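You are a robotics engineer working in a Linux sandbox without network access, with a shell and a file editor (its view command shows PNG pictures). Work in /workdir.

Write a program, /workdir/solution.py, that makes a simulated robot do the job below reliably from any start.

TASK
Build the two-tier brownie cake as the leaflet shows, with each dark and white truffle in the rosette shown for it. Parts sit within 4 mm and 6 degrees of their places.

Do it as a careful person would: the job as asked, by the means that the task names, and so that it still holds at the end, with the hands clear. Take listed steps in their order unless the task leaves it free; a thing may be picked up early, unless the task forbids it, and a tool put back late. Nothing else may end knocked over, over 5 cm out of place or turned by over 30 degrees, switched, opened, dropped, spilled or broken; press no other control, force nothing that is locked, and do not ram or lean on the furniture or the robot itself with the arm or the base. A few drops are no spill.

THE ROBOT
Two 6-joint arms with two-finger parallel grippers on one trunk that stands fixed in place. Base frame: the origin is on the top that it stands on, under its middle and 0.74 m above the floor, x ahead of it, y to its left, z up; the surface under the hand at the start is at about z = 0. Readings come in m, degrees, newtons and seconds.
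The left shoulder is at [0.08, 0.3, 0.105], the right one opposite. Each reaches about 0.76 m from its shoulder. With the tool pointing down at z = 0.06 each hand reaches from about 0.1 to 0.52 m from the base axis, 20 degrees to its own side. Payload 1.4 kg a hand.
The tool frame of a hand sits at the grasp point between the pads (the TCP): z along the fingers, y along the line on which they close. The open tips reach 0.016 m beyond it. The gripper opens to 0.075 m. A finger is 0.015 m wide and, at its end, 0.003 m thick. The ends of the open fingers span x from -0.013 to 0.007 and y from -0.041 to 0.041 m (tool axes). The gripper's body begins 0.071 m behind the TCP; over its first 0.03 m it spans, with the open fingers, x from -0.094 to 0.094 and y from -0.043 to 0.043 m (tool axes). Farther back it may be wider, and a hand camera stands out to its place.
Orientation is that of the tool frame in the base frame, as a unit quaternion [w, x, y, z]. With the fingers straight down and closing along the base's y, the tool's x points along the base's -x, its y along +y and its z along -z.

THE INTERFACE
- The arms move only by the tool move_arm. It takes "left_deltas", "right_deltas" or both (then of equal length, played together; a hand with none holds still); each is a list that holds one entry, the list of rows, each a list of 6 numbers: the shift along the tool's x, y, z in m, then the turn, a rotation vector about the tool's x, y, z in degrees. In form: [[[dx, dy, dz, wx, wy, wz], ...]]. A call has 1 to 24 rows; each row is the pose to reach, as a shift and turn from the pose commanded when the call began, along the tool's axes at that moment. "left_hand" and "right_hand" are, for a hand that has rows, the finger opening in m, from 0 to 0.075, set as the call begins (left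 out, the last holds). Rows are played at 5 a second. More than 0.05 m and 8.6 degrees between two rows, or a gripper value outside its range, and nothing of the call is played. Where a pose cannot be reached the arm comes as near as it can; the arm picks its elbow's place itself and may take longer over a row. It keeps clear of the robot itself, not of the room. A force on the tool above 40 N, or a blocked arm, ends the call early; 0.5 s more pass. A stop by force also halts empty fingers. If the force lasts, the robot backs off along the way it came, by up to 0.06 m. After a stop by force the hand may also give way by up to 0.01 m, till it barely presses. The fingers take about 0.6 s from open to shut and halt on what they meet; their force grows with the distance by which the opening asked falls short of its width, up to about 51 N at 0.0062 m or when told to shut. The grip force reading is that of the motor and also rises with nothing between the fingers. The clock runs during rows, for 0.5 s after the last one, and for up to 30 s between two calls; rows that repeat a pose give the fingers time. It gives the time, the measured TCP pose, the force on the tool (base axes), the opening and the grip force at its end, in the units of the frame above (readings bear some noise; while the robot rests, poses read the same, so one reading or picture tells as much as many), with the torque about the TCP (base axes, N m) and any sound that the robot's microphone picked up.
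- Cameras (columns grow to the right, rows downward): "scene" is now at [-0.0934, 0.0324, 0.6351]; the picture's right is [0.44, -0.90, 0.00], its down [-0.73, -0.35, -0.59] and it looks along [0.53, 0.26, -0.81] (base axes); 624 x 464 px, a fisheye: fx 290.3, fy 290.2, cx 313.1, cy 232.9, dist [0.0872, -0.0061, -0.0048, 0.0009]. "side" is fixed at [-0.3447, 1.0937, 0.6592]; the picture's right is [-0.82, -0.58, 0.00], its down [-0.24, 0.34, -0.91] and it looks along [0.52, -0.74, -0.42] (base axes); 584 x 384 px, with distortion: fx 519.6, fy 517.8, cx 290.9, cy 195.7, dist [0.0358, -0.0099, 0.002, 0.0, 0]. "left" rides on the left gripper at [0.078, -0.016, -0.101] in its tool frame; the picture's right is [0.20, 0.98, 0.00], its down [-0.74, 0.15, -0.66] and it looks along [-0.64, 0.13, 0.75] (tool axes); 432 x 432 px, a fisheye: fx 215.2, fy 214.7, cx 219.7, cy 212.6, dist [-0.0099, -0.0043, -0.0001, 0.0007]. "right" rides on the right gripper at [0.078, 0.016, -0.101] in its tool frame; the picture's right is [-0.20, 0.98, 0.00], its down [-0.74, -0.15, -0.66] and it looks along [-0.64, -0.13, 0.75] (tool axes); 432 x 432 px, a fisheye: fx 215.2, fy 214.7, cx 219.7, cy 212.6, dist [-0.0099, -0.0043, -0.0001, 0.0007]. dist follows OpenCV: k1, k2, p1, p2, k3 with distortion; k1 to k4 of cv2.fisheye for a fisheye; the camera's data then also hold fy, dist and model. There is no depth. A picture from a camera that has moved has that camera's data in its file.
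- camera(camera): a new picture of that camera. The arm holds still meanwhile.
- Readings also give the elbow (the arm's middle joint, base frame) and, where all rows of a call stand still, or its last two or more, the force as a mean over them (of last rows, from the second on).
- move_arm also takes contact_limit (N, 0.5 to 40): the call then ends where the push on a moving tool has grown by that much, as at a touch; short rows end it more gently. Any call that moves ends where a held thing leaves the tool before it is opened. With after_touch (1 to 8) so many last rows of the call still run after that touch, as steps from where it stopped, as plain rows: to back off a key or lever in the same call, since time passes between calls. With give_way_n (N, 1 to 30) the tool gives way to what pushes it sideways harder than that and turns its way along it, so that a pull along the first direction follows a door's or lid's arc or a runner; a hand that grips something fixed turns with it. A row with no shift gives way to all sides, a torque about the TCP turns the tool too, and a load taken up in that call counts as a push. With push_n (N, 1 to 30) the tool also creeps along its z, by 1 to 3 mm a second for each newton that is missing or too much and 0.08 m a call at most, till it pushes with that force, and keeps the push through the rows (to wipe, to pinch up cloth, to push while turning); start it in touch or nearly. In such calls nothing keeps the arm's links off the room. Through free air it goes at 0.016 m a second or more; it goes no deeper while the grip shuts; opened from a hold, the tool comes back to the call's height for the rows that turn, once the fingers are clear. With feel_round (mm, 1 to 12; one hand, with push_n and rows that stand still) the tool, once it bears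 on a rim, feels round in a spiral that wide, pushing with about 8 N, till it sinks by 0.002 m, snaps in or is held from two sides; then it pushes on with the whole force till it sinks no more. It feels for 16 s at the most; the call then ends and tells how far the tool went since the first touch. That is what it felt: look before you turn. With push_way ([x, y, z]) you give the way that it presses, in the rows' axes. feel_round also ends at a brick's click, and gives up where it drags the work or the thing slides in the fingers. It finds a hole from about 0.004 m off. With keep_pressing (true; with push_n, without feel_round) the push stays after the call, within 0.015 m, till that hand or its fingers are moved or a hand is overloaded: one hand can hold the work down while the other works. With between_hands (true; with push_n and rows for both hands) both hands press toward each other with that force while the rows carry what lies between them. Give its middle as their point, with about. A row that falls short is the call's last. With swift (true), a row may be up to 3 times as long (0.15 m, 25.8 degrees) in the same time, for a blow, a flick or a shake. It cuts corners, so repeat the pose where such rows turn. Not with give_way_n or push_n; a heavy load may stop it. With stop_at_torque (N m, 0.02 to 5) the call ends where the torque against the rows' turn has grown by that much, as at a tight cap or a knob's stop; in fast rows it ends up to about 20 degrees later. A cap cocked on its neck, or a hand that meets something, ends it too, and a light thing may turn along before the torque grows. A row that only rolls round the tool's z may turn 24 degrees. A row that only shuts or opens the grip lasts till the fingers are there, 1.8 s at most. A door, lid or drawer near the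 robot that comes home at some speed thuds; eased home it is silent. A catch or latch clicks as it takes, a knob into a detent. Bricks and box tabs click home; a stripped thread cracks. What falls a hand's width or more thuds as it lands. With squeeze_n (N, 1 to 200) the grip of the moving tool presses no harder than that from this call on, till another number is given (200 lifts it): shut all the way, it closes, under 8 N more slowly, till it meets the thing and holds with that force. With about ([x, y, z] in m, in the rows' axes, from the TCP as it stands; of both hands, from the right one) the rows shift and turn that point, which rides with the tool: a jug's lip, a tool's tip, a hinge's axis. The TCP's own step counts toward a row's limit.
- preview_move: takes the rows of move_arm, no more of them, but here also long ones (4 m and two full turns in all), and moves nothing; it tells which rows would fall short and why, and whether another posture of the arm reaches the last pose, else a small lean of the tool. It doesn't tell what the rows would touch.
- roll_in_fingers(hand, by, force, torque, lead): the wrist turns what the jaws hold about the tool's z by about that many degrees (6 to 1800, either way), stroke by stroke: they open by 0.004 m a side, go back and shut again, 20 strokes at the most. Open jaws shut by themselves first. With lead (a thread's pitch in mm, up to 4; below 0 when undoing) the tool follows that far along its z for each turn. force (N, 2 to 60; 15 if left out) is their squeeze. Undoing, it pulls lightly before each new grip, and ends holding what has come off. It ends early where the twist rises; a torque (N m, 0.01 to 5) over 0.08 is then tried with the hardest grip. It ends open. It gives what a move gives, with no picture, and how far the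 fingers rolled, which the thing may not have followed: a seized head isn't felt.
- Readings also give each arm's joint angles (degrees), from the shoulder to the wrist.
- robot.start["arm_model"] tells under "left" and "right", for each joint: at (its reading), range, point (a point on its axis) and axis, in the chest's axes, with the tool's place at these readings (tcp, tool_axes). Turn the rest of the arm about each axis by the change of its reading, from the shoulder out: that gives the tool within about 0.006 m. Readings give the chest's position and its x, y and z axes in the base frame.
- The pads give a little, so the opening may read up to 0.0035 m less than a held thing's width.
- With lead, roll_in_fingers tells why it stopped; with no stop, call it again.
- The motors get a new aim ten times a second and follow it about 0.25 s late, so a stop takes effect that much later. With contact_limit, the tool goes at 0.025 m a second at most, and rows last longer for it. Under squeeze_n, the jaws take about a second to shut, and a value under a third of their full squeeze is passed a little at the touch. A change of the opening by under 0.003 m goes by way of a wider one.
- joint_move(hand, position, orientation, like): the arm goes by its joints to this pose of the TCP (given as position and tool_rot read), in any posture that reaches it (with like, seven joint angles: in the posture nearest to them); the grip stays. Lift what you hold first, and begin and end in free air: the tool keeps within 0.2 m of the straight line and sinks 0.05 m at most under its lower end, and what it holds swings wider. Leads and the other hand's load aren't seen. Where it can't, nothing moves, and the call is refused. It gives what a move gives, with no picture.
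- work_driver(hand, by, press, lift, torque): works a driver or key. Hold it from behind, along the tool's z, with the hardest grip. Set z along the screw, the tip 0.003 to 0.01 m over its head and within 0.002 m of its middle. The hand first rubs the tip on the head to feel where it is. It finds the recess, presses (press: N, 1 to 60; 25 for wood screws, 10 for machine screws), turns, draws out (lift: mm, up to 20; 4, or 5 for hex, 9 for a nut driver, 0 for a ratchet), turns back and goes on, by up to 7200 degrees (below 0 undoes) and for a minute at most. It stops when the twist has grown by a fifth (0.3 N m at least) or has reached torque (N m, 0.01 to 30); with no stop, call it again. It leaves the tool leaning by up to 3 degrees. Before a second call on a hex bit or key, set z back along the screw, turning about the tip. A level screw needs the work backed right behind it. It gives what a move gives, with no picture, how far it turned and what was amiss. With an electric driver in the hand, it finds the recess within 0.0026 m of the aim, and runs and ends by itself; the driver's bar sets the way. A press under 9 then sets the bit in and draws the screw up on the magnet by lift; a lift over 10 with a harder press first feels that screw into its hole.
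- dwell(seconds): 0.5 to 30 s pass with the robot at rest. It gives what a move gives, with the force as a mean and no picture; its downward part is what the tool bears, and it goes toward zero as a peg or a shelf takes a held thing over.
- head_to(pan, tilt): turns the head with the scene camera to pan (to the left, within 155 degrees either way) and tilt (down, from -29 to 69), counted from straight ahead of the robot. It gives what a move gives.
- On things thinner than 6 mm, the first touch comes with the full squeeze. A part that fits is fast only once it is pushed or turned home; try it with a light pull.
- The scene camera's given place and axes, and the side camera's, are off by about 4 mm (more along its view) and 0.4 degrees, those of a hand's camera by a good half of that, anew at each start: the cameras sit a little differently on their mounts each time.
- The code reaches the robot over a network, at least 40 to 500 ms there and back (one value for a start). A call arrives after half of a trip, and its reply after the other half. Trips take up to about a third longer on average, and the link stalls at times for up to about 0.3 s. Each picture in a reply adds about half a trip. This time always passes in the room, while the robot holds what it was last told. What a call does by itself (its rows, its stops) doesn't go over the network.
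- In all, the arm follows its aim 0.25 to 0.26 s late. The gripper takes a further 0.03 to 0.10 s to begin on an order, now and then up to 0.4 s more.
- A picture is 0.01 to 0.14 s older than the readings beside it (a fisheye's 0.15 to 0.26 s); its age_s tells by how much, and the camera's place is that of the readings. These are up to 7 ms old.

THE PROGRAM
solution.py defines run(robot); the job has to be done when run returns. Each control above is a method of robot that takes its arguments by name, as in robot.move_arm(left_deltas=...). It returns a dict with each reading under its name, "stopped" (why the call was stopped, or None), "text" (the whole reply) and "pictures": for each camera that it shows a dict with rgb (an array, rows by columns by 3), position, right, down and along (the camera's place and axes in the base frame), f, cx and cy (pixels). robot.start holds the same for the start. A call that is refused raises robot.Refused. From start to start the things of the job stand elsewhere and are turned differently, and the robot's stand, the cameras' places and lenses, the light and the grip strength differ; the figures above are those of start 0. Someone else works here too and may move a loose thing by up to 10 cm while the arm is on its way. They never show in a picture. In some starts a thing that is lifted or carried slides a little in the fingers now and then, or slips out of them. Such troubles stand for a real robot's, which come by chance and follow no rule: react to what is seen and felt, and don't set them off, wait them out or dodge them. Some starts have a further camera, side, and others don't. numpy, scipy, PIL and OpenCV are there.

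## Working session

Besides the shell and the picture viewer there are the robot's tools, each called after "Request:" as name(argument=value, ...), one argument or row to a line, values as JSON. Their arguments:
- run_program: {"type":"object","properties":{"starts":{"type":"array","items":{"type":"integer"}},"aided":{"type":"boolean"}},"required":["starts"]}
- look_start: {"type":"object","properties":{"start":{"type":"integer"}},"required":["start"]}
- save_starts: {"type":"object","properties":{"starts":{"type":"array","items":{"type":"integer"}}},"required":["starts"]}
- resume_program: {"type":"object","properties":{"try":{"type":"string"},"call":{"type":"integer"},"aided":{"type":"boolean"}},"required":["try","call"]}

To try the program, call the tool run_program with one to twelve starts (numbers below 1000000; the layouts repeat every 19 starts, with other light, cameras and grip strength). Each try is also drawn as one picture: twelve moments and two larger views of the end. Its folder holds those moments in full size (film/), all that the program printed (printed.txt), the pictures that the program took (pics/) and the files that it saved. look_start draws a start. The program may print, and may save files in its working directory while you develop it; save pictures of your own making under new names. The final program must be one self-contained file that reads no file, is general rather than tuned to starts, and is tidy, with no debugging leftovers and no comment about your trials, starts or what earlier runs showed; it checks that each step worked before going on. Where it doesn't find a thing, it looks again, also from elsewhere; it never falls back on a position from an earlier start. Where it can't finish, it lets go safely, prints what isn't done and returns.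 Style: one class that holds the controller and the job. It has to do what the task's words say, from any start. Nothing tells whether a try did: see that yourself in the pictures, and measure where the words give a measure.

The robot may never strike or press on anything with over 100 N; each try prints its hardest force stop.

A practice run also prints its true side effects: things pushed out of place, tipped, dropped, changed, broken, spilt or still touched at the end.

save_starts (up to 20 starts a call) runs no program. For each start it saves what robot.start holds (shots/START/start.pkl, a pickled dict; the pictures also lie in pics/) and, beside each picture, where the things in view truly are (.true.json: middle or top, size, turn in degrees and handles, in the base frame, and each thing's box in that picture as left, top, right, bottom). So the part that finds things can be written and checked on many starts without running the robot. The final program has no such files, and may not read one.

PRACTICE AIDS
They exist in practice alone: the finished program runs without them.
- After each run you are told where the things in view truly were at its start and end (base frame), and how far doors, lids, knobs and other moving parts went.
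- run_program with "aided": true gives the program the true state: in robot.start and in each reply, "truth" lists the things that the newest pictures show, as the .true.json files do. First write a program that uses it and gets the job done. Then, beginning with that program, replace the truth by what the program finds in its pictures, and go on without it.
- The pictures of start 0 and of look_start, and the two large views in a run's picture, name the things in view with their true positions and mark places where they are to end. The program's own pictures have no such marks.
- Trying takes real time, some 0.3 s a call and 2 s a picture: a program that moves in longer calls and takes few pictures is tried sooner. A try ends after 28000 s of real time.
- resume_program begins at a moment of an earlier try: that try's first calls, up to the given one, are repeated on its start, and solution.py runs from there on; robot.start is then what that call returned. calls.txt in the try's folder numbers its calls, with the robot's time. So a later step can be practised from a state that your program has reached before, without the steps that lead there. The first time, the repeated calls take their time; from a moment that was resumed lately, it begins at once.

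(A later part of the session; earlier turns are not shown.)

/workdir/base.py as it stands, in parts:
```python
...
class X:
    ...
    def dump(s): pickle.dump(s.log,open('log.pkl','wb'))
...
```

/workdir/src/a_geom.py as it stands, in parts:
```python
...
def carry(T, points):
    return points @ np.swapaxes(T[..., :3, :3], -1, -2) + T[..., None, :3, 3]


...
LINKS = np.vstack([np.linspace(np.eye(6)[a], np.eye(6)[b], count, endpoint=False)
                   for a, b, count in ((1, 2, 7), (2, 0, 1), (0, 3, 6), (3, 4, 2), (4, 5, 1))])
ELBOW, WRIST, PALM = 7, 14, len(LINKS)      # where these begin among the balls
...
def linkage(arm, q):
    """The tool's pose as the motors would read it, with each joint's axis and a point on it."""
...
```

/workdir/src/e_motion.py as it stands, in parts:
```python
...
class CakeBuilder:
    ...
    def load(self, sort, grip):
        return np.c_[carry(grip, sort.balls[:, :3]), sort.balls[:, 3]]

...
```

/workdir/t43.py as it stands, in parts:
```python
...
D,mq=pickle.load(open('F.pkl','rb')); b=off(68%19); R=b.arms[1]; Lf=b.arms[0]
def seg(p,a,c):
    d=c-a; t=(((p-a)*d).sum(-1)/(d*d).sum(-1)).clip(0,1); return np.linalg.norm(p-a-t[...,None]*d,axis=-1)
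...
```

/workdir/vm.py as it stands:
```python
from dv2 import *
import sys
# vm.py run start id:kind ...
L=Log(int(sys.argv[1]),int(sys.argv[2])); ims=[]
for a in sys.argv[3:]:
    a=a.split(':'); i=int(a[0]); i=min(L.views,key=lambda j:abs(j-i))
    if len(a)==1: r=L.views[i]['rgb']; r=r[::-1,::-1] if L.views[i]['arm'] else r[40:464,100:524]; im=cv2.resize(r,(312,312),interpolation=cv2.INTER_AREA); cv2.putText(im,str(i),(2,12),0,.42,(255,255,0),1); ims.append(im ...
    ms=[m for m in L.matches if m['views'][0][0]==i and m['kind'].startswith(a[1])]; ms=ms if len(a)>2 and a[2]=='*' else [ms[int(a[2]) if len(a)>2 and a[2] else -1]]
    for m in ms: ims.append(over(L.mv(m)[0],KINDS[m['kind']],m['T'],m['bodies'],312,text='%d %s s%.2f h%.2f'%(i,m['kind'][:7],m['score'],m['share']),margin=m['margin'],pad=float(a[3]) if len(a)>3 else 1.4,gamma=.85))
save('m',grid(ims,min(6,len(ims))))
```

```bash
cd /workdir && cat > t48.py <<'E'
exec(open('t43.py').read().split('q=np.vstack')[0])
from scipy.optimize import least_squares
P=pickle.load(open('runs/022_start68/prev.pkl','rb'))
tags=('base','cam','pole','mate')
q=np.vstack([D[k][0] for k in tags]); ok=np.concatenate([D[k][1] for k in tags]); o4=np.concatenate([D[k][3] for k in tags])
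oth=np.r_[np.zeros(1200,bool),['other arm' in p[5] for p in P if p[0] in('pole','mate')]]
use=o4&~oth; q,ok=q[use],ok[use]
T,ax,pts=linkage(R,q); T=T.copy(); T[:,:3,3]*=1e3; pts=pts*1e3
links=LINKS@pts
def box(p,c,h):
    d=np.abs(p-c)-h; return np.linalg.norm(d.clip(0),axis=-1)+d.max(-1).clip(None,0)
X0=dict(cx=80,cy=19,cz=-125,cr=40, rx=-17,ry=36,rz=-62,rr=40, tr=22, fx=-40,fy=50,fz=-40,fr=30, hx=-44,hr=60, wr=55, ar=50,
   sr=38, br=38, px0=21,px1=-118,pr=15, bx=55,bhx=40,bhy=100,bz=10, gx=-80,gy=50,gz=-62,gr=25)
N=list(X0)
def mod(x,split=False):
    p=Record(**dict(zip(N,x)))
    c=lambda *a: carry(T,np.array(a,float))
    G=[(c([p.cx,p.cy,p.cz]),p.cr),(c([p.rx,-p.ry,p.rz],[p.rx,0,p.rz],[p.rx,p.ry,p.rz]),p.rr),(c([0,-40,10],[0,40,10]),p.tr),(c([p.fx,-p.fy,p.fz],[p.fx,p.fy,p.fz]),p.fr),
       (c([p.gx,-p.gy,p.gz],[p.gx,p.gy,p.gz]),p.gr),(c([p.hx,0,-110],[p.hx,0,-150],[p.hx,0,-190]),p.hr),(links[:,WRIST:PALM],p.wr),(links[:,9:WRIST],p.ar)]
    out=[]
    for i,(g,r) in enumerate(G):
        own=i<6; big=np.full(len(q),999.)
        out.append([seg(g,pts[:,1,None],pts[:,2,None]).min(1)-r-25 if own else big,
                    np.linalg.norm(g-pts[:,1,None],axis=-1).min(1)-r-p.sr if own else big,
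                    np.minimum(*[seg(g,np.array([60,s*300,0.]),np.array([60,s*300,64.])).min(1) for s in(-1,1)])-r-p.br if own else big,
                    seg(g,np.array([p.px0,0,15.]),np.array([p.px1,0,343.])).min(1)-r-p.pr,
                    np.minimum(*[box(g,np.array([p.bx,s*300,0]),np.array([p.bhx,p.bhy,p.bz])).min(1) for s in(-1,1)])-r])
    d=np.array(out); return d if split else d.min((0,1))
if __name__=='__main__':
  x0=np.array([X0[n] for n in N],float); x=x0.copy()
  for soft in (8,5,3,2):
    def res(x):
        d=mod(x,True).reshape(-1,len(q)); m=-soft/2*np.log(np.exp(-(d-d.min(0))/(soft/2)).sum(0))+d.min(0)
        return np.r_[np.sqrt(2*np.logaddexp(0,-np.where(ok,1,-1)*m/soft)+1e-9),(x-x0)/15]
    x=least_squares(res,x,loss='soft_l1',f_scale=2,diff_step=1e-3,max_nfev=40).x
    print(soft,((mod(x)>0)!=ok).sum(),' '.join('%s=%.0f'%a for a in zip(N,x)),flush=True)
  d=mod(x,True).reshape(40,-1); print(np.bincount(d.argmin(0)[~ok&(d.min(0)<0)],minlength=40).reshape(8,5))
  for k in np.flatnonzero(~ok&(d.min(0)>5)): print(q[k],'%.0f'%d[:,k].min(),divmod(int(d[:,k].argmin()),5),T[k,:3,3])
  print((ok&(d.min(0)<-5)).sum()); pickle.dump(x,open('O.pkl','wb'))
E
time python t48.py
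```

```text
8 76 cx=75 cy=20 cz=-109 cr=34 rx=-11 ry=40 rz=-63 rr=40 tr=18 fx=-19 fy=34 fz=-25 fr=39 hx=-44 hr=73 wr=60 ar=4 sr=31 br=21 px0=24 px1=-127 pr=17 bx=47 bhx=33 bhy=90 bz=47 gx=-75 gy=48 gz=-60 gr=31
5 59 cx=77 cy=19 cz=-111 cr=33 rx=-9 ry=45 rz=-64 rr=34 tr=17 fx=-17 fy=31 fz=-26 fr=41 hx=-46 hr=71 wr=61 ar=14 sr=33 br=23 px0=27 px1=-128 pr=17 bx=48 bhx=34 bhy=92 bz=47 gx=-75 gy=48 gz=-58 gr=31
3 56 cx=79 cy=19 cz=-112 cr=32 rx=-7 ry=48 rz=-64 rr=32 tr=17 fx=-14 fy=31 fz=-23 fr=40 hx=-47 hr=69 wr=60 ar=21 sr=33 br=25 px0=31 px1=-129 pr=17 bx=49 bhx=34 bhy=93 bz=48 gx=-76 gy=49 gz=-58 gr=30
2 60 cx=79 cy=19 cz=-114 cr=33 rx=-6 ry=49 rz=-64 rr=31 tr=14 fx=-11 fy=33 fz=-19 fr=38 hx=-46 hr=69 wr=61 ar=23 sr=32 br=29 px0=33 px1=-130 pr=15 bx=48 bhx=34 bhy=93 bz=50 gx=-77 gy=50 gz=-58 gr=30
[[186  38   0  41   6]
 [  0 138   0   6   4]
 [  0   0   5   4  17]
 [  0  31   0  31  49]
 [  0  14   0  19  11]
 [  0   3   0  10   0]
 [  0   0   0   7   0]
 [  0   0   0   0   0]]
[  6.9  -8.8 135.6  59.8  91.8 -15.7] 6 (0, 0) [ 203.2 -300.1   33.7]
3
real	0m48.744s
user	0m57.207s
sys	0m1.443s
```

```bash
cd /workdir && ./sd 21 102 2 380 445; echo; ./sd 21 106 2 200 222; echo; ./sd 21 97 2 0 60; python vm.py 21 102 391 393 400 404 412 414 421 425 && cp v/m.png v/a.png && python vm.py 21 106 212 212:cake:*
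```

```text
[381] seat [2.6 -1.1 -3.5]
[386] see tier plate [0.1 -0.2 1.2 0 -0.1 -0.4] s0.87 h0.69 chi -1
[386] CHECK brownie layer [0.3 -0.4 -1 -0.3 0.2 0] s0.89 h0.65 
[386] === coffee sponge layer left pitch 24.0 cost 3.3
[390] see coffee sponge layer [0.5 0.5 -0.3 -0 0.1 -0] s0.93 h1.00 chi 2
[392] see coffee sponge layer [0.4 0.6 -0.4 0 0.1 -0.1] s0.93 h1.00 chi 3
[394] at grasp [0.5 0 1 -0.2 -0 0]
[397] NOTE stopped in row 6 (left hand): the held thing left the tool; the commanded pose is now the measured one []
[397] TROUBLE the left arm stopped: stopped in row 6 (left hand): the held thing left the tool; the commanded pose is now the measured one
[407] found coffee sponge layer [183.6 -143.2 -0] m1.00 s1.00 h1.00
[407] === coffee sponge layer left pitch 24.0 cost 3.6
[411] see coffee sponge layer [0.1 -0.1 -0.1 -0.1 0.1 0.1] s0.93 h1.00 chi 1
[413] see coffee sponge layer [-0.2 -0 -0.4 -0.1 0 -0.1] s0.93 h1.00 chi 1
[415] at grasp [-0.1 -0.6 0.8 -0.3 -0.1 0]
[418] NOTE stopped in row 6 (left hand): the held thing left the tool; the commanded pose is now the measured one []
[418] TROUBLE the left arm stopped: stopped in row 6 (left hand): the held thing left the tool; the commanded pose is now the measured one
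[426] found coffee sponge layer [182.9 -143.8 -0.1] m1.00 s0.99 h1.00
[426] === coffee sponge layer left pitch 24.0 cost 3.7
[430] see coffee sponge layer [-0 -0 -0.3 -0 0.1 0.1] s0.91 h1.00 chi 1
[432] see coffee sponge layer [-0.3 0.2 -0.6 -0.1 0.1 0.2] s0.91 h1.00 chi 3
[434] at grasp [0.3 -0.4 1 -0.1 0.1 0.1]
[440] load [1.4 -0 0.1 -0.2 -0.4 0] s0.80 h0.84 w57.0 
[440] load [0.5 -0.1 0.6 -0.4 -0.4 0] s0.84 h0.84 w57.0 
[440] see tier plate [-0.6 -0.1 1.7 0 0.4 1.7] s0.95 h0.69 chi -1
[442] load [1.4 -0.2 0.2 -0.4 -0.5 -0] s0.82 h0.84 w57.0 
[442] load [0.7 -0.2 0.6 -0.4 -0.5 -0] s0.83 h0.84 w57.0 
[442] see tier plate [-0.6 0.1 2.5 -0 0.2 -1.7] s0.95 h0.56 chi -1

[201] see white truffle [-0.1 0.1 0.2 0 -0 -0] s0.96 h1.00 chi 0
[204] at grasp [0.4 -0.5 -0.8 -0.1 -0.1 -0.1]
[210] load [-1 -0.9 -0.4 -0.5 -0.4 -0.1] s0.86 h0.58 w22.5 
[210] load [-0.2 -1.1 -0.8 -0.5 -0 -0.2] s0.84 h0.58 w22.5 
[210] see cake [0 -0.2 0.5 -0.1 0.1 0.2] s0.73 h0.20 chi 12
[212] load [0 0 0 0 0 0] s0.00 h0.00 w22.5 
[212] load [0 0 0 0 0 0] s0.00 h0.00 w22.5 
[212] see cake None s0.76 h0.12 chi -1
[212] TROUBLE the cake is not where it was
[219] found brownie layer [181.7 365.2 -0.1] m1.00 s1.00 h0.75

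[10] found leaflet [555.4 464.7 -1.3] m0.66 s0.92 h0.76
[10] found cake [288.7 344.8 0.1] m0.92 s0.97 h0.74
[10] found candle holder [386.7 5.9 -0.1] m1.00 s0.95 h1.00
[10] found coffee sponge layer [602.6 66.1 -0.1] m1.00 s1.00 h1.00
[10] found iced top layer [250.4 123.4 -0.1] m1.00 s0.92 h1.00
[10] found white truffle [369.6 148.4 -0] m0.97 s0.79 h1.00
[10] found dark truffle [108.1 55.9 -0] m0.95 s1.00 h1.00
[10] found white truffle [313.1 -76.3 -0] m0.99 s0.73 h1.00
[10] found dark truffle [483.8 155.4 0] m0.80 s1.00 h1.00
[10] found white truffle [287 -21.8 -0] m0.99 s0.72 h1.00
[10] found dark truffle [509.7 335.6 0.1] m0.79 s1.00 h1.00
[13] found tier plate [88 585.6 -0.1] m0.74 s1.00 h0.61
[49] TROUBLE no pillar can be taken to its place
```

```bash
cd /workdir && ls && wc -l src/*.py && cat src/a_geom.py
```

```text
F.pkl
O.pkl
an1.py
an2.py
an3.py
an4.py
base.py
cam.py
dev_base.py
dev_fix.py
dev_truth.py
dv.py
dv2.py
e1.py
e2.py
e3.py
ed.py
f1.py
f2.py
f3.py
fake.py
kin.py
kin_body.py
mk.sh
o1.txt
o2.txt
p1.py
p2.py
pics
runs
sd
shots
solution.py
src
src_v1
src_v2
src_v3
start0
t1.py
t10.py
t11.py
t12.py
t13.py
t14.py
t15.py
t16.py
t17.py
t18.py
t19.py
t2.py
t20.py
t21.py
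t22.py
t23.py
t24.py
t25.py
t26.py
t27.py
t28.py
t29.py
t3.py
t30.py
t31.py
t32.py
t33.py
t34.py
t35.py
t36.py
t37.py
t38.py
t39.py
t4.py
t40.py
t41.py
t42.py
t43.py
t44.py
t45.py
t46.py
t47.py
t48.py
t5.py
t6.py
t7.py
t8.py
t9.py
tl.py
v
vis0.py
vm.py
x1.py
x2.py
x3.py
x4.py
x5.py
x6.py
  281 src/a_geom.py
  110 src/b_kinds.py
  267 src/c_vision.py
   33 src/d_grip.py
  273 src/e_motion.py
  167 src/f_look.py
  185 src/g_handle.py
  198 src/h_place.py
 1514 total
"""Builds the two-tier brownie cake with two soft arms, from pictures alone.

Lengths are in metres, joint angles, yaws and pitches in degrees, rotation vectors in radians.
A pose is a 4 x 4 matrix in the base frame; most helpers also take stacks of them.
"""
from itertools import product
from types import SimpleNamespace as Record

import cv2
import numpy as np
from scipy.spatial import ConvexHull
from scipy.spatial.distance import cdist
from scipy.spatial.transform import Rotation

MM = 1e-3
DEG = np.pi / 180
UP = np.array([0.0, 0.0, 1.0])


# ------------------------------------------------------------------ poses

def unit(v):
    return v / np.maximum(np.linalg.norm(v, axis=-1, keepdims=True), 1e-12)


def pose(place=(0, 0, 0), turn=(0, 0, 0)):
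    """The pose with this origin and this rotation vector."""
    place, turn = np.broadcast_arrays(np.asarray(place, float), np.asarray(turn, float))
    T = np.zeros(place.shape[:-1] + (4, 4))
    T[..., :3, :3] = Rotation.from_rotvec(turn.reshape(-1, 3).copy()).as_matrix().reshape(T[..., :3, :3].shape)
    T[..., :3, 3] = place
    T[..., 3, 3] = 1
    return T


def upright(place, yaw=0.0):
    return pose(place, np.multiply.outer(yaw, UP) * DEG)


def pointing(place, yaw, pitch):
    """A tool that closes level, tipped by pitch from straight down toward the heading yaw."""
    return upright(place, yaw) @ pose(turn=np.multiply.outer(180 - np.asarray(pitch), [0, DEG, 0]))


def lifted(T, height):
    return pose(np.multiply.outer(height, UP)) @ T


def inverse(T):
    return np.linalg.inv(T)


def carry(T, points):
    return points @ np.swapaxes(T[..., :3, :3], -1, -2) + T[..., None, :3, 3]


def gap(A, B):
    """The shift and the rotation vector that lead from pose B to pose A, in the outer axes."""
    R = A[..., :3, :3] @ np.swapaxes(B[..., :3, :3], -1, -2)
    turn = Rotation.from_matrix(R.reshape(-1, 3, 3)).as_rotvec().reshape(R.shape[:-1])
    return np.concatenate([A[..., :3, 3] - B[..., :3, 3], turn], -1)


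def heading(v):
    return np.arctan2(v[..., 1], v[..., 0]) / DEG


def wrapped(angle):
    return (angle + 180) % 360 - 180


def tilt(T):
    return np.arccos(np.clip(T[2, 2], -1, 1)) / DEG


def spread(shift_mm, turn_deg):
    """Standard deviations of a pose."""
    return np.r_[np.broadcast_to(shift_mm, 3) * MM, np.broadcast_to(turn_deg, 3) * DEG]


def around(count, first=0.0):
    """Level unit vectors, evenly round a circle."""
    angle = (first + np.arange(count) * 360 / count) * DEG
    return np.c_[np.cos(angle), np.sin(angle), np.zeros(count)]


# ------------------------------------------------------------------ shapes (given in mm)

def lathe(*profile, sides=48):
    """Level circles of points, each given by radius and height."""
    return np.vstack([around(sides) * r + UP * z for r, z in profile]) * MM


def block(xs, ys, zs):
    """All points with these coordinates."""
    return np.array(list(product(xs, ys, zs)), float) * MM


def slab(xs, ys, zs, corner=5):
    """A block with rounded upright edges."""
    ways = around(16, 11.25)
    inner = np.c_[np.where(ways[:, 0] < 0, xs[0] + corner, xs[1] - corner), np.where(ways[:, 1] < 0, ys[0] + corner, ys[1] - corner)]
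    return np.vstack([np.c_[inner + ways[:, :2] * corner * 1.02, np.full(16, z)] for z in zs]) * MM


def solid(corners):
    """A convex body: its bounding planes and a ball round it."""
    planes = np.unique(ConvexHull(corners).equations.round(6), axis=0)
    middle = (corners.min(0) + corners.max(0)) / 2
    return Record(planes=planes, middle=middle, radius=np.linalg.norm(corners - middle, axis=1).max())


def post(radius, foot, top):
    return solid(lathe((radius * 1.01, foot), (radius * 1.01, top), sides=16))


def placed(body, T):
    return Record(planes=body.planes @ inverse(T), middle=T[:3, :3] @ body.middle + T[:3, 3], radius=body.radius)


def beads(radius, *corners):
    """Balls (x, y, z, radius) in a row along a chain of points."""
    rows = [np.linspace(a, b, int(np.ceil(np.linalg.norm(np.subtract(b, a)) / max(radius, 7))) + 1)
            for a, b in zip(corners, corners[1:] or corners)]
    points = np.unique(np.vstack(rows).round(3), axis=0)
    return np.c_[points, np.full(len(points), radius)] * MM


def hoop(radius, z, thickness):
    """Balls along the inside of a round edge."""
    count = int(2 * np.pi * radius / max(1.4 * thickness, 9))
    return np.c_[around(count) * (radius - thickness) + UP * z, np.full(count, thickness)] * MM


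def clearance(balls, bodies, most=0.05):
    """For each set of balls, the least room to any of the bodies."""
    room = np.full(balls.shape[:-1], most)
    for body in bodies:
        near = np.linalg.norm(balls[..., :3] - body.middle, axis=-1) - balls[..., 3] < body.radius + most
        close = balls[near]
        distance = (close[:, :3] @ body.planes[:, :3].T + body.planes[:, 3]).max(1) - close[:, 3]
        room[near] = np.minimum(room[near], distance)
    return room.min(-1)


def hidden(eye, points, bodies, margin):
    """Which points have one of the bodies between them and the eye."""
    behind = np.zeros(len(points), bool)
    for body in bodies:
        outside = body.planes[:, :3] @ eye + body.planes[:, 3] - margin
        rate = (points - eye) @ body.planes[:, :3].T + 1e-12
        crossing = -outside / rate
        enter = np.where(rate < 0, crossing, 0).max(1).clip(0)
        leave = np.where(rate > 0, crossing, 1).min(1).clip(None, 1)
        behind |= enter < leave
    return behind


# ------------------------------------------------------------------ the arms

JOINTS = [0, 1, 3, 4, 5, 6]
FRICTION = np.array([0.35, 0.95, 0.85, 0.6, 0.68, 0.62])        # how far a joint trails its aim
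PLAY = np.array([0.19, 0.06, 0.02, 0.05, 0.12, 0.11])        # how far a link trails its motor
FLEX = np.array([0, 0.067, 0.106, 0.515, 0.737, 0])             # degrees per N m
# What is learnt about an arm: joint offsets, shift and tilt of its base, shift and turn of its camera.
ARM_DOUBT = np.r_[0.6, 0.8, 0.5, 3.5, 1.8, 3.5, spread([15, 15, 0.8], [0.6, 0.6, 0.01]), spread(2.2, 0.22)]
PARKED = np.array([-12.0, -42, 128, 45, 90, 0])
BENT = 36           # an arm swings about its aim if its elbow is much straighter than this
POLE = solid(block((-70, 28), (-40, 40), (0, 700)))             # it carries the head
OPEN = 0.075
# A finger from its tip back: tool z, x of its far side, thickness. Its near side is at x = 7.5.
FINGER = ((16, -8, 3), (-12, -30, 7), (-46, -50, 25), (-71, -65, 25))
FINGER_BODIES = [solid(np.vstack([block((far, 7.5), (0, side * thick), (z,)) for z, far, thick in pair]))
                 for side in (-1, 1) for pair in (FINGER[:2], FINGER[1:])]
FINGER_BALLS = np.vstack([beads(r, (7.5 - r, r, z), (far + r, r, z)) for z, far, r in (
    (14.5, -9, 1.5), (9, -14, 2), (2, -20, 2.5), (-6, -27, 3), (-14, -35, 4.5), (-23, -46, 6.5),
    (-34, -57, 9.5), (-49, -70, 12.5), (-64, -95, 12.5))] + [beads(5, (-90, 5, -59), (-90, 20, -59))])
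PALM_BODY = solid(block((-94, 14), (-62, 62), (-190, -58)))
PALM_BALLS = np.vstack([beads(15, (-75, y, -82), (-5, y, -82)) for y in (-33, 0, 33)]
                       + [beads(34, (-44, 0, -115), (-44, 0, -190)), beads(10, (-5, 0, -122), (65, 0, -114)),
                          beads(21, (84, -15, -108), (84, 15, -108))])
FOLD = np.where(PALM_BALLS[:, 0] > 0, 0.040, 0.071)      # how far they must keep from the upper arm's middle
# The arm's balls lie between its joints 1 to 5; point 0 stands for the corner of the elbow's housing.
LINKS = np.vstack([np.linspace(np.eye(6)[a], np.eye(6)[b], count, endpoint=False)
                   for a, b, count in ((1, 2, 7), (2, 0, 1), (0, 3, 6), (3, 4, 2), (4, 5, 1))])
ELBOW, WRIST, PALM = 7, 14, len(LINKS)      # where these begin among the balls


def make_arm(name, start):
    model, chest = start["arm_model"][name], np.array(start["chest position"])
    axes = unit(np.array(model["axis"], float)[JOINTS])
    points = np.array(model["point"])[JOINTS] + chest
    screws = np.zeros((6, 4, 4))
    screws[:, :3, :3] = np.cross(np.eye(3), axes[:, None])
    screws[:, :3, 3] = np.cross(points, axes)
    home = pose(np.array(model["tcp"]) + chest, Rotation.from_matrix(np.transpose(model["tool_axes"])).as_rotvec())
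    return Record(name=name, side=np.sign(points[0, 1]), axes=axes, points=points, screws=screws, home=home,
                  at=np.array(model["at"])[JOINTS], limits=np.array(model["range"])[JOINTS],
                  errors=np.zeros(len(ARM_DOUBT)), friction=FRICTION.copy(), sag=np.zeros(6), way=np.zeros(6),
                  q=np.array(start[f"{name}_joint angles"])[JOINTS], aim=None, synced=False, mount=None,
                  calibrated=False, lessons=0, held=None, grip=None, taken=None, opening=OPEN)


def linkage(arm, q):
    """The tool's pose as the motors would read it, with each joint's axis and a point on it."""
    T, axes, points = np.eye(4), [], []
    for j, screw in enumerate(arm.screws):
        angle = (q[..., j, None, None] - arm.at[j]) * DEG
        T = T @ (np.eye(4) + np.sin(angle) * screw + (1 - np.cos(angle)) * (screw @ screw))
        axes.append(T[..., :3, :3] @ arm.axes[j])
        points.append(T[..., :3, :3] @ arm.points[j] + T[..., :3, 3])
    return T @ arm.home, np.stack(axes, -2), np.stack(points, -2)


def read_tool(arm, q):
    return linkage(arm, q)[0]


def levers(arm, q, point=(0, 0, 0)):
    """How far a point of the tool shifts and the tool turns for a degree of each joint."""
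    T, axes, points = linkage(arm, q)
    return np.concatenate([np.cross(axes, carry(T, np.array([point])) - points), axes], -1) * DEG


def true_tool(arm, q, errors=None):
    """The tool's pose with the arm's learnt errors and its sag under its own weight."""
    errors = arm.errors if errors is None else errors
    T, axes, points = linkage(arm, q + errors[..., :6])
    weights = ((1.3, 1, (points[..., 1, :] + points[..., 2, :]) / 2),
               (1.0, 2, (points[..., 2, :] + points[..., 3, :]) / 2),
               (0.6, 3, points[..., 4, :]), (0.9, 5, T[..., :3, 3] - 0.11 * T[..., :3, 2]))
    torque = sum((np.cross(place[..., None, :] - points, -9.81 * mass * UP) * axes).sum(-1) * (np.arange(6) <= last)
                 for mass, last, place in weights)
    base = pose(arm.points[0] + errors[..., 6:9], errors[..., 9:12]) @ pose(-arm.points[0])
    return base @ read_tool(arm, q + errors[..., :6] + FLEX * torque)


def solve(arm, goal, q=None, model=true_tool, rounds=12):
    """Joint angles that bring the tool to the goal, and whether they do so well within the joints' ranges."""
    if q is None:
        q = np.tile([0.0, 10, 90, 50, 90, 0], goal.shape[:-2] + (1,))
        bearing = heading(goal[..., :3, 3] - 0.1 * goal[..., :3, 2] - arm.points[0])
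        q[..., 0] = -bearing * arm.side
        q[..., 5] = wrapped(heading(goal[..., :3, 1]) - 90 - bearing).clip(-100, 100) * arm.side
    q = q + np.zeros(goal.shape[:-2] + (6,))
    scale = np.array([1, 1, 1, 0.2, 0.2, 0.2])
    for _ in range(rounds):
        miss = gap(goal, model(arm, q)) * scale
        if np.abs(miss).max() < 1e-5:
            break
        effect = levers(arm, q) / DEG * scale
        normal = effect @ np.swapaxes(effect, -1, -2) + 1e-5 * np.eye(6)
        step = np.linalg.solve(normal, effect @ miss[..., None])[..., 0] / DEG
        q = q + step / np.maximum(1, np.abs(step).max(-1, keepdims=True) / 30)
    return q, (np.abs(miss).max(-1) < 3e-4) & (leeway(arm, q) > 0)


def leeway(arm, q):
    """Degrees left to the nearest limit of the joints' ranges or of what keeps the arm steady and off its own base."""
    low = np.maximum(arm.limits[:, 0] + 2, [-125, -60, BENT - 10, -80, 25, -180])
    high = np.minimum(arm.limits[:, 1] - 2, [125, 100, 155, 180, 155, 180])
    return np.minimum(q - low, high - q).min(-1)


def arm_balls(arm, q, opening, load=None):
    """Balls that fill the arm, its hand and a load (balls in the tool frame) in each posture."""
    T = true_tool(arm, q)
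    _, axes, points = linkage(arm, q)
    forearm = unit(points[..., 3, :] - points[..., 2, :])
    points[..., 0, :] = points[..., 2, :] + 0.058 * np.cross(forearm, axes[..., 2, :]) + 0.014 * forearm
    links = np.concatenate([LINKS @ points, np.full(q.shape[:-1] + (len(LINKS), 1), 0.045)], -1)
    finger = FINGER_BALLS + [0, opening / 2, 0, 0]
    hand = np.vstack([PALM_BALLS, finger, finger * [1, -1, 1, 1]] + ([] if load is None else [load]))
    radii = np.broadcast_to(hand[:, 3:], q.shape[:-1] + (len(hand), 1))
    return np.concatenate([links, np.concatenate([carry(T, hand[:, :3]), radii], -1)], -2)


def hand_bodies(T, opening):
    shifts = [pose([0, side * opening / 2, 0]) for side in (-1, -1, 1, 1)]
    return [placed(body, T @ shift) for body, shift in zip(FINGER_BODIES, shifts)] + [placed(PALM_BODY, T)]
```

```bash
cd /workdir && cat src/b_kinds.py src/d_grip.py
```

```text
# ------------------------------------------------------------------ the things
# A thing's frame is at the middle of its foot. The cake's -y side has the plaque's slot.

# Colours as ranges of brightness, redness and yellowness, all measured against the grey table.
GREY = (0.3, 2.0), (-0.025, 0.005), (-0.025, 0.01)
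TAN = (0.35, 1.3), (0.16, 0.5), (0.17, 0.5)
GLAZE = (0.1, 0.5), (0.11, 0.28), (-0.02, 0.1)
BROWN = (0.15, 0.5), (0.17, 0.35), (0.04, 0.16)
BITTER = (0.05, 0.5), (0.05, 0.15), (-0.02, 0.06)
MILK = (0.25, 0.8), (0.28, 0.45), (0.12, 0.27)
CREAM = (0.65, 1.9), (0.02, 0.08), (0.07, 0.15)
ICING = (0.7, 1.8), (0.05, 0.16), (0.1, 0.22)
PLASTIC = (1.5, 2.4), (-0.015, 0.02), (-0.005, 0.03)
PRINT = (0.7, 2.2), (0.025, 0.07), (0.035, 0.08)
PINK = (0.3, 1.3), (0.3, 1.0), (-0.45, -0.08)

CAKE_TOP = 52 * MM
ROSETTES = around(6) * 75.8 * MM
HOLES = around(3, 90) * 32.9 * MM
SLOT = np.array([0, -86.4 * MM, 0])


def kind(name, outlines, bodies, height, patches=(), ring=None, yaws=(0,), balls=None, width=0.0, tips=0.0, squeeze=10):
    """What a kind of thing looks like and how it is held.

    outlines are convex sets of points, each with the sign of the step in brightness out across its rim (0: any).
    patches are points on the thing with their colour; the points of the ring lack the first patch's colour.
    width is the part between the fingers, tips how high over the foot they end, squeeze their force.
    """
    return Record(name=name, outlines=outlines, bodies=bodies, height=height * MM, patches=patches, ring=ring,
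                  yaws=np.array(yaws, float), balls=balls, width=width * MM, tips=tips * MM, squeeze=squeeze)


def rod(name, radius, length, bevel, colour, sign, **grip):
    shape = lathe((radius - bevel, 0), (radius, bevel), (radius, length - bevel), (radius - bevel, length))
    return kind(name, [(shape, sign)], [post(radius, 0, length)], length,
                [(block((0,), (0,), np.linspace(0.4, 0.9, 5) * length), colour)],
                balls=beads(radius, (0, 0, radius), (0, 0, length - radius)), width=2 * radius, **grip)


def truffle(name, colour):
    shape = lathe((11.3, 0), (11.9, 8), (11.9, 12), (11.4, 15.6), (10.1, 18.3), (8, 20.3), (5, 21.7), (0, 22.4))
    return kind(name, [(shape, 0)], [post(12, 0, 22)], 22, [(lathe((8.5, 11), sides=8), colour)], lathe((21, 11), sides=8),
                balls=beads(12, (0, 0, 11)), width=24, tips=10, squeeze=8)


def layer(name, height, hole, colour, *edges):
    outlines = [(lathe((29.7, 0), (29.7, height)), 0), (lathe((hole, height)), 1), *(edges or [(lathe((29.7, height)), 0)])]
    return kind(name, outlines, [post(29.7, 0, height)], height, [(lathe((13, height), (23, height), sides=7), colour)],
                lathe((47, height / 2), sides=10), balls=hoop(29.7, height / 2, height / 2), width=59, tips=5)


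CAKE = kind("cake", [], [post(118, 0, 4), post(100, 0, 53.5), solid(block((-18, 18), (-95, -78), (50, 61)))]
            + [placed(post(19, 50, 61), pose(place)) for place in ROSETTES], 61,
            [(np.vstack([lathe((48, 52), sides=6), around(6, 30)[[0, 1, 2, 3, 5]] * 0.086 + CAKE_TOP * UP]), GLAZE),
             (np.vstack([lathe((15.6, 59), sides=4) + place for place in ROSETTES]), TAN),
             (block((-10, 0, 10), (-92.5, -80), (60,)), TAN)], lathe((150, 20), sides=10), range(0, 360, 6))
RACK = kind("pillar rack", [(slab((-20.3, 20.3), (-69, 69), zs), 0) for zs in ((0, 23), (23,))],
            [solid(block((-20.3, 20.3), (-69, 69), (0, 23)))], 23, [(block((-13, 13), (-61, -23, 23, 61), (23,)), TAN)],
            np.vstack([block((-42, 42), (-50, 0, 50), (12,)), block((-10, 10), (-88, 88), (12,))]), range(-90, 90, 10))
HOLDER = kind("candle holder", [(slab((-20.1, 20.1), ys, zs), 0) for ys, zs in (
                  ((-72.2, 20), (0, 2)), ((-20.2, 20), (0, 18.2)), ((-20.2, 20), (18.2,)))],
              [solid(block((-20.1, 20.1), (-20.2, 20), (0, 18.2))), solid(block((-9, 9), (-69, -29), (0, 13)))], 20,
              [(np.vstack([block((-13, 13), (-13, 13), (18,)), block((-13, 13), (-64, -36), (4,))]), TAN),
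               (block((0,), (0,), (45, 55, 65)), PINK)],
              np.vstack([block((-42, 42), (-55, 5), (10,)), block((-10, 10), (-92, 40), (10,))]), range(0, 360, 12))
SLOPE = pose(turn=[0, -60 * DEG, 0])
LEAFLET = kind("leaflet", [(carry(SLOPE, block((2, 303), (-210, 210), (0,))), 0)],
               [solid(np.vstack([block((0, 200), (-210, 210), (0,)), block((152,), (-210, 210), (263,))]))], 263,
               [(carry(SLOPE, np.vstack([block((18, 280), (-130, 0, 130), (0,)), block((18, 90, 180, 280), (-194, 194), (0,))])), PRINT)],
               carry(SLOPE, np.vstack([block((-18, 325), (-170, -60, 60, 170), (0,)), block((20, 130, 240), (-230, 230), (0,))])),
               range(-48, 49, 4))
PILLAR = rod("pillar", 7.5, 95, 1.5, PLASTIC, -1, tips=56, squeeze=15)
CANDLE = rod("candle", 5, 70, 0.3, PINK, 0, tips=38)
DARK = truffle("dark truffle", BITTER)
WHITE = truffle("white truffle", CREAM)
PLAQUE = kind("plaque", [(block((-17, 17), (-2.5, 2.5), (0, 36)), 0)], [solid(block((-17, 17), (-2.5, 2.5), (0, 36)))], 36,
              [(block((-11, 0, 11), (0,), (14, 31)), MILK)], width=5, tips=19,
              balls=np.vstack([beads(2.5, (-14.5, 0, z), (14.5, 0, z)) for z in (2.5, 18, 33.5)]))
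PLATE = kind("tier plate", [(lathe((49.3, 10), (49.3, 14)), 0), (lathe((4.7, 14), (4.7, 60), (3.5, 62)), 0)],
             [post(50, 0, 14), post(4.7, 14, 62)], 62, [(lathe((22, 14), (41, 14), sides=8), PLASTIC)], lathe((64, 10), sides=12),
             balls=np.vstack([hoop(50, 7, 7), hoop(30, 7, 7)]), width=9.5, tips=22, squeeze=20)
SOCKETS = kind("sockets", [(lathe((8.3, 3)) + hole, 1) for hole in HOLES], [], 10)
BROWNIE = layer("brownie layer", 20, 6, BROWN)
COFFEE = layer("coffee sponge layer", 20, 6, TAN)
ICED = layer("iced top layer", 25.3, 7.4, ICING, (lathe((29.6, 16), (29.6, 24.7)), 0), (lathe((28.4, 25.7)), -1))

# What stands on the table, large things first, and what stands in the rack and the holder.
LOOSE = [LEAFLET, CAKE, RACK, HOLDER, PLATE, COFFEE, ICED, BROWNIE] + [WHITE, DARK] * 3
STORED = ([(PILLAR, RACK, pose([0, y * MM, 4 * MM])) for y in (-45, 0, 45)]
          + [(CANDLE, HOLDER, pose(4 * MM * UP)), (PLAQUE, HOLDER, upright([0, -49 * MM, 4 * MM], -90))])
LOST = np.array([0.05, 0.05, 0.5])     # doubt about x, y and yaw of a thing that may have been moved


def site(sort, on, place, entry, yaws=range(0, 360, 15)):
    """Where a part belongs in the frame of the thing it goes on, how far above that it first meets it, its turns there."""
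    return Record(kind=sort, on=on, T=pose(place), entry=entry * MM, spins=upright([0, 0, 0], np.array(yaws, float)))


PILLAR_DEPTH = 35.5
# The leaflet's steps in their order. White and dark truffles take turns; the plaque's writing faces outward.
STEPS = ([site(PILLAR, CAKE, hole + (CAKE_TOP - PILLAR_DEPTH * MM) * UP, PILLAR_DEPTH) for hole in HOLES]
         + [site(sort, CAKE, place + CAKE_TOP * UP, 7.5) for sort, place in zip([WHITE, DARK] * 3, ROSETTES)]
         + [site(PLAQUE, CAKE, SLOT + CAKE_TOP * UP, 9, [0]),
            site(PLATE, CAKE, 102 * MM * UP, 9.5, [0, 120, 240]),
            site(BROWNIE, PLATE, 14 * MM * UP, 48),
            site(COFFEE, PLATE, 34 * MM * UP, 28),
            site(ICED, PLATE, 54 * MM * UP, 8),
            site(CANDLE, ICED, 8 * MM * UP, 17.5)])

# ------------------------------------------------------------------ grips

APPROACH = 0.025        # a carried thing comes to rest this far above what it goes into
LETTING_GO = 0.014      # and the fingers open this much wider than it
SEATED = 0.0045         # it is in if it comes to rest no higher than this over its seat
SHADED_TOP = post(12, 78, 110)      # of a held pillar; in the hand's shadow its edge is not to be trusted
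AWKWARD = 9.0           # a move that costs more is rather made in two


def easiest(plans):
    return min(filter(None, plans), key=lambda plan: plan.cost, default=None)


def gape(sort):
    return min(sort.width + 0.022, OPEN)


def hover(sort):
    """How far above its grasp the hand is clear of a thing."""
    return max(sort.height - sort.tips + 0.026, 0.045)


def centred(grip, sort):
    """The pose in the tool's frame that a thing takes as the flat fingers close on it."""
    if sort is PLAQUE:
        turn = np.cross(grip[:3, 1], [0, np.sign(grip[1, 1]), 0])
    else:
        turn = np.cross(grip[:3, 2], unit(grip[:3, 2] * [1, 0, 1]))
    grip = pose(turn=turn) @ grip
    grip[1, 3] = 0
    return grip
```

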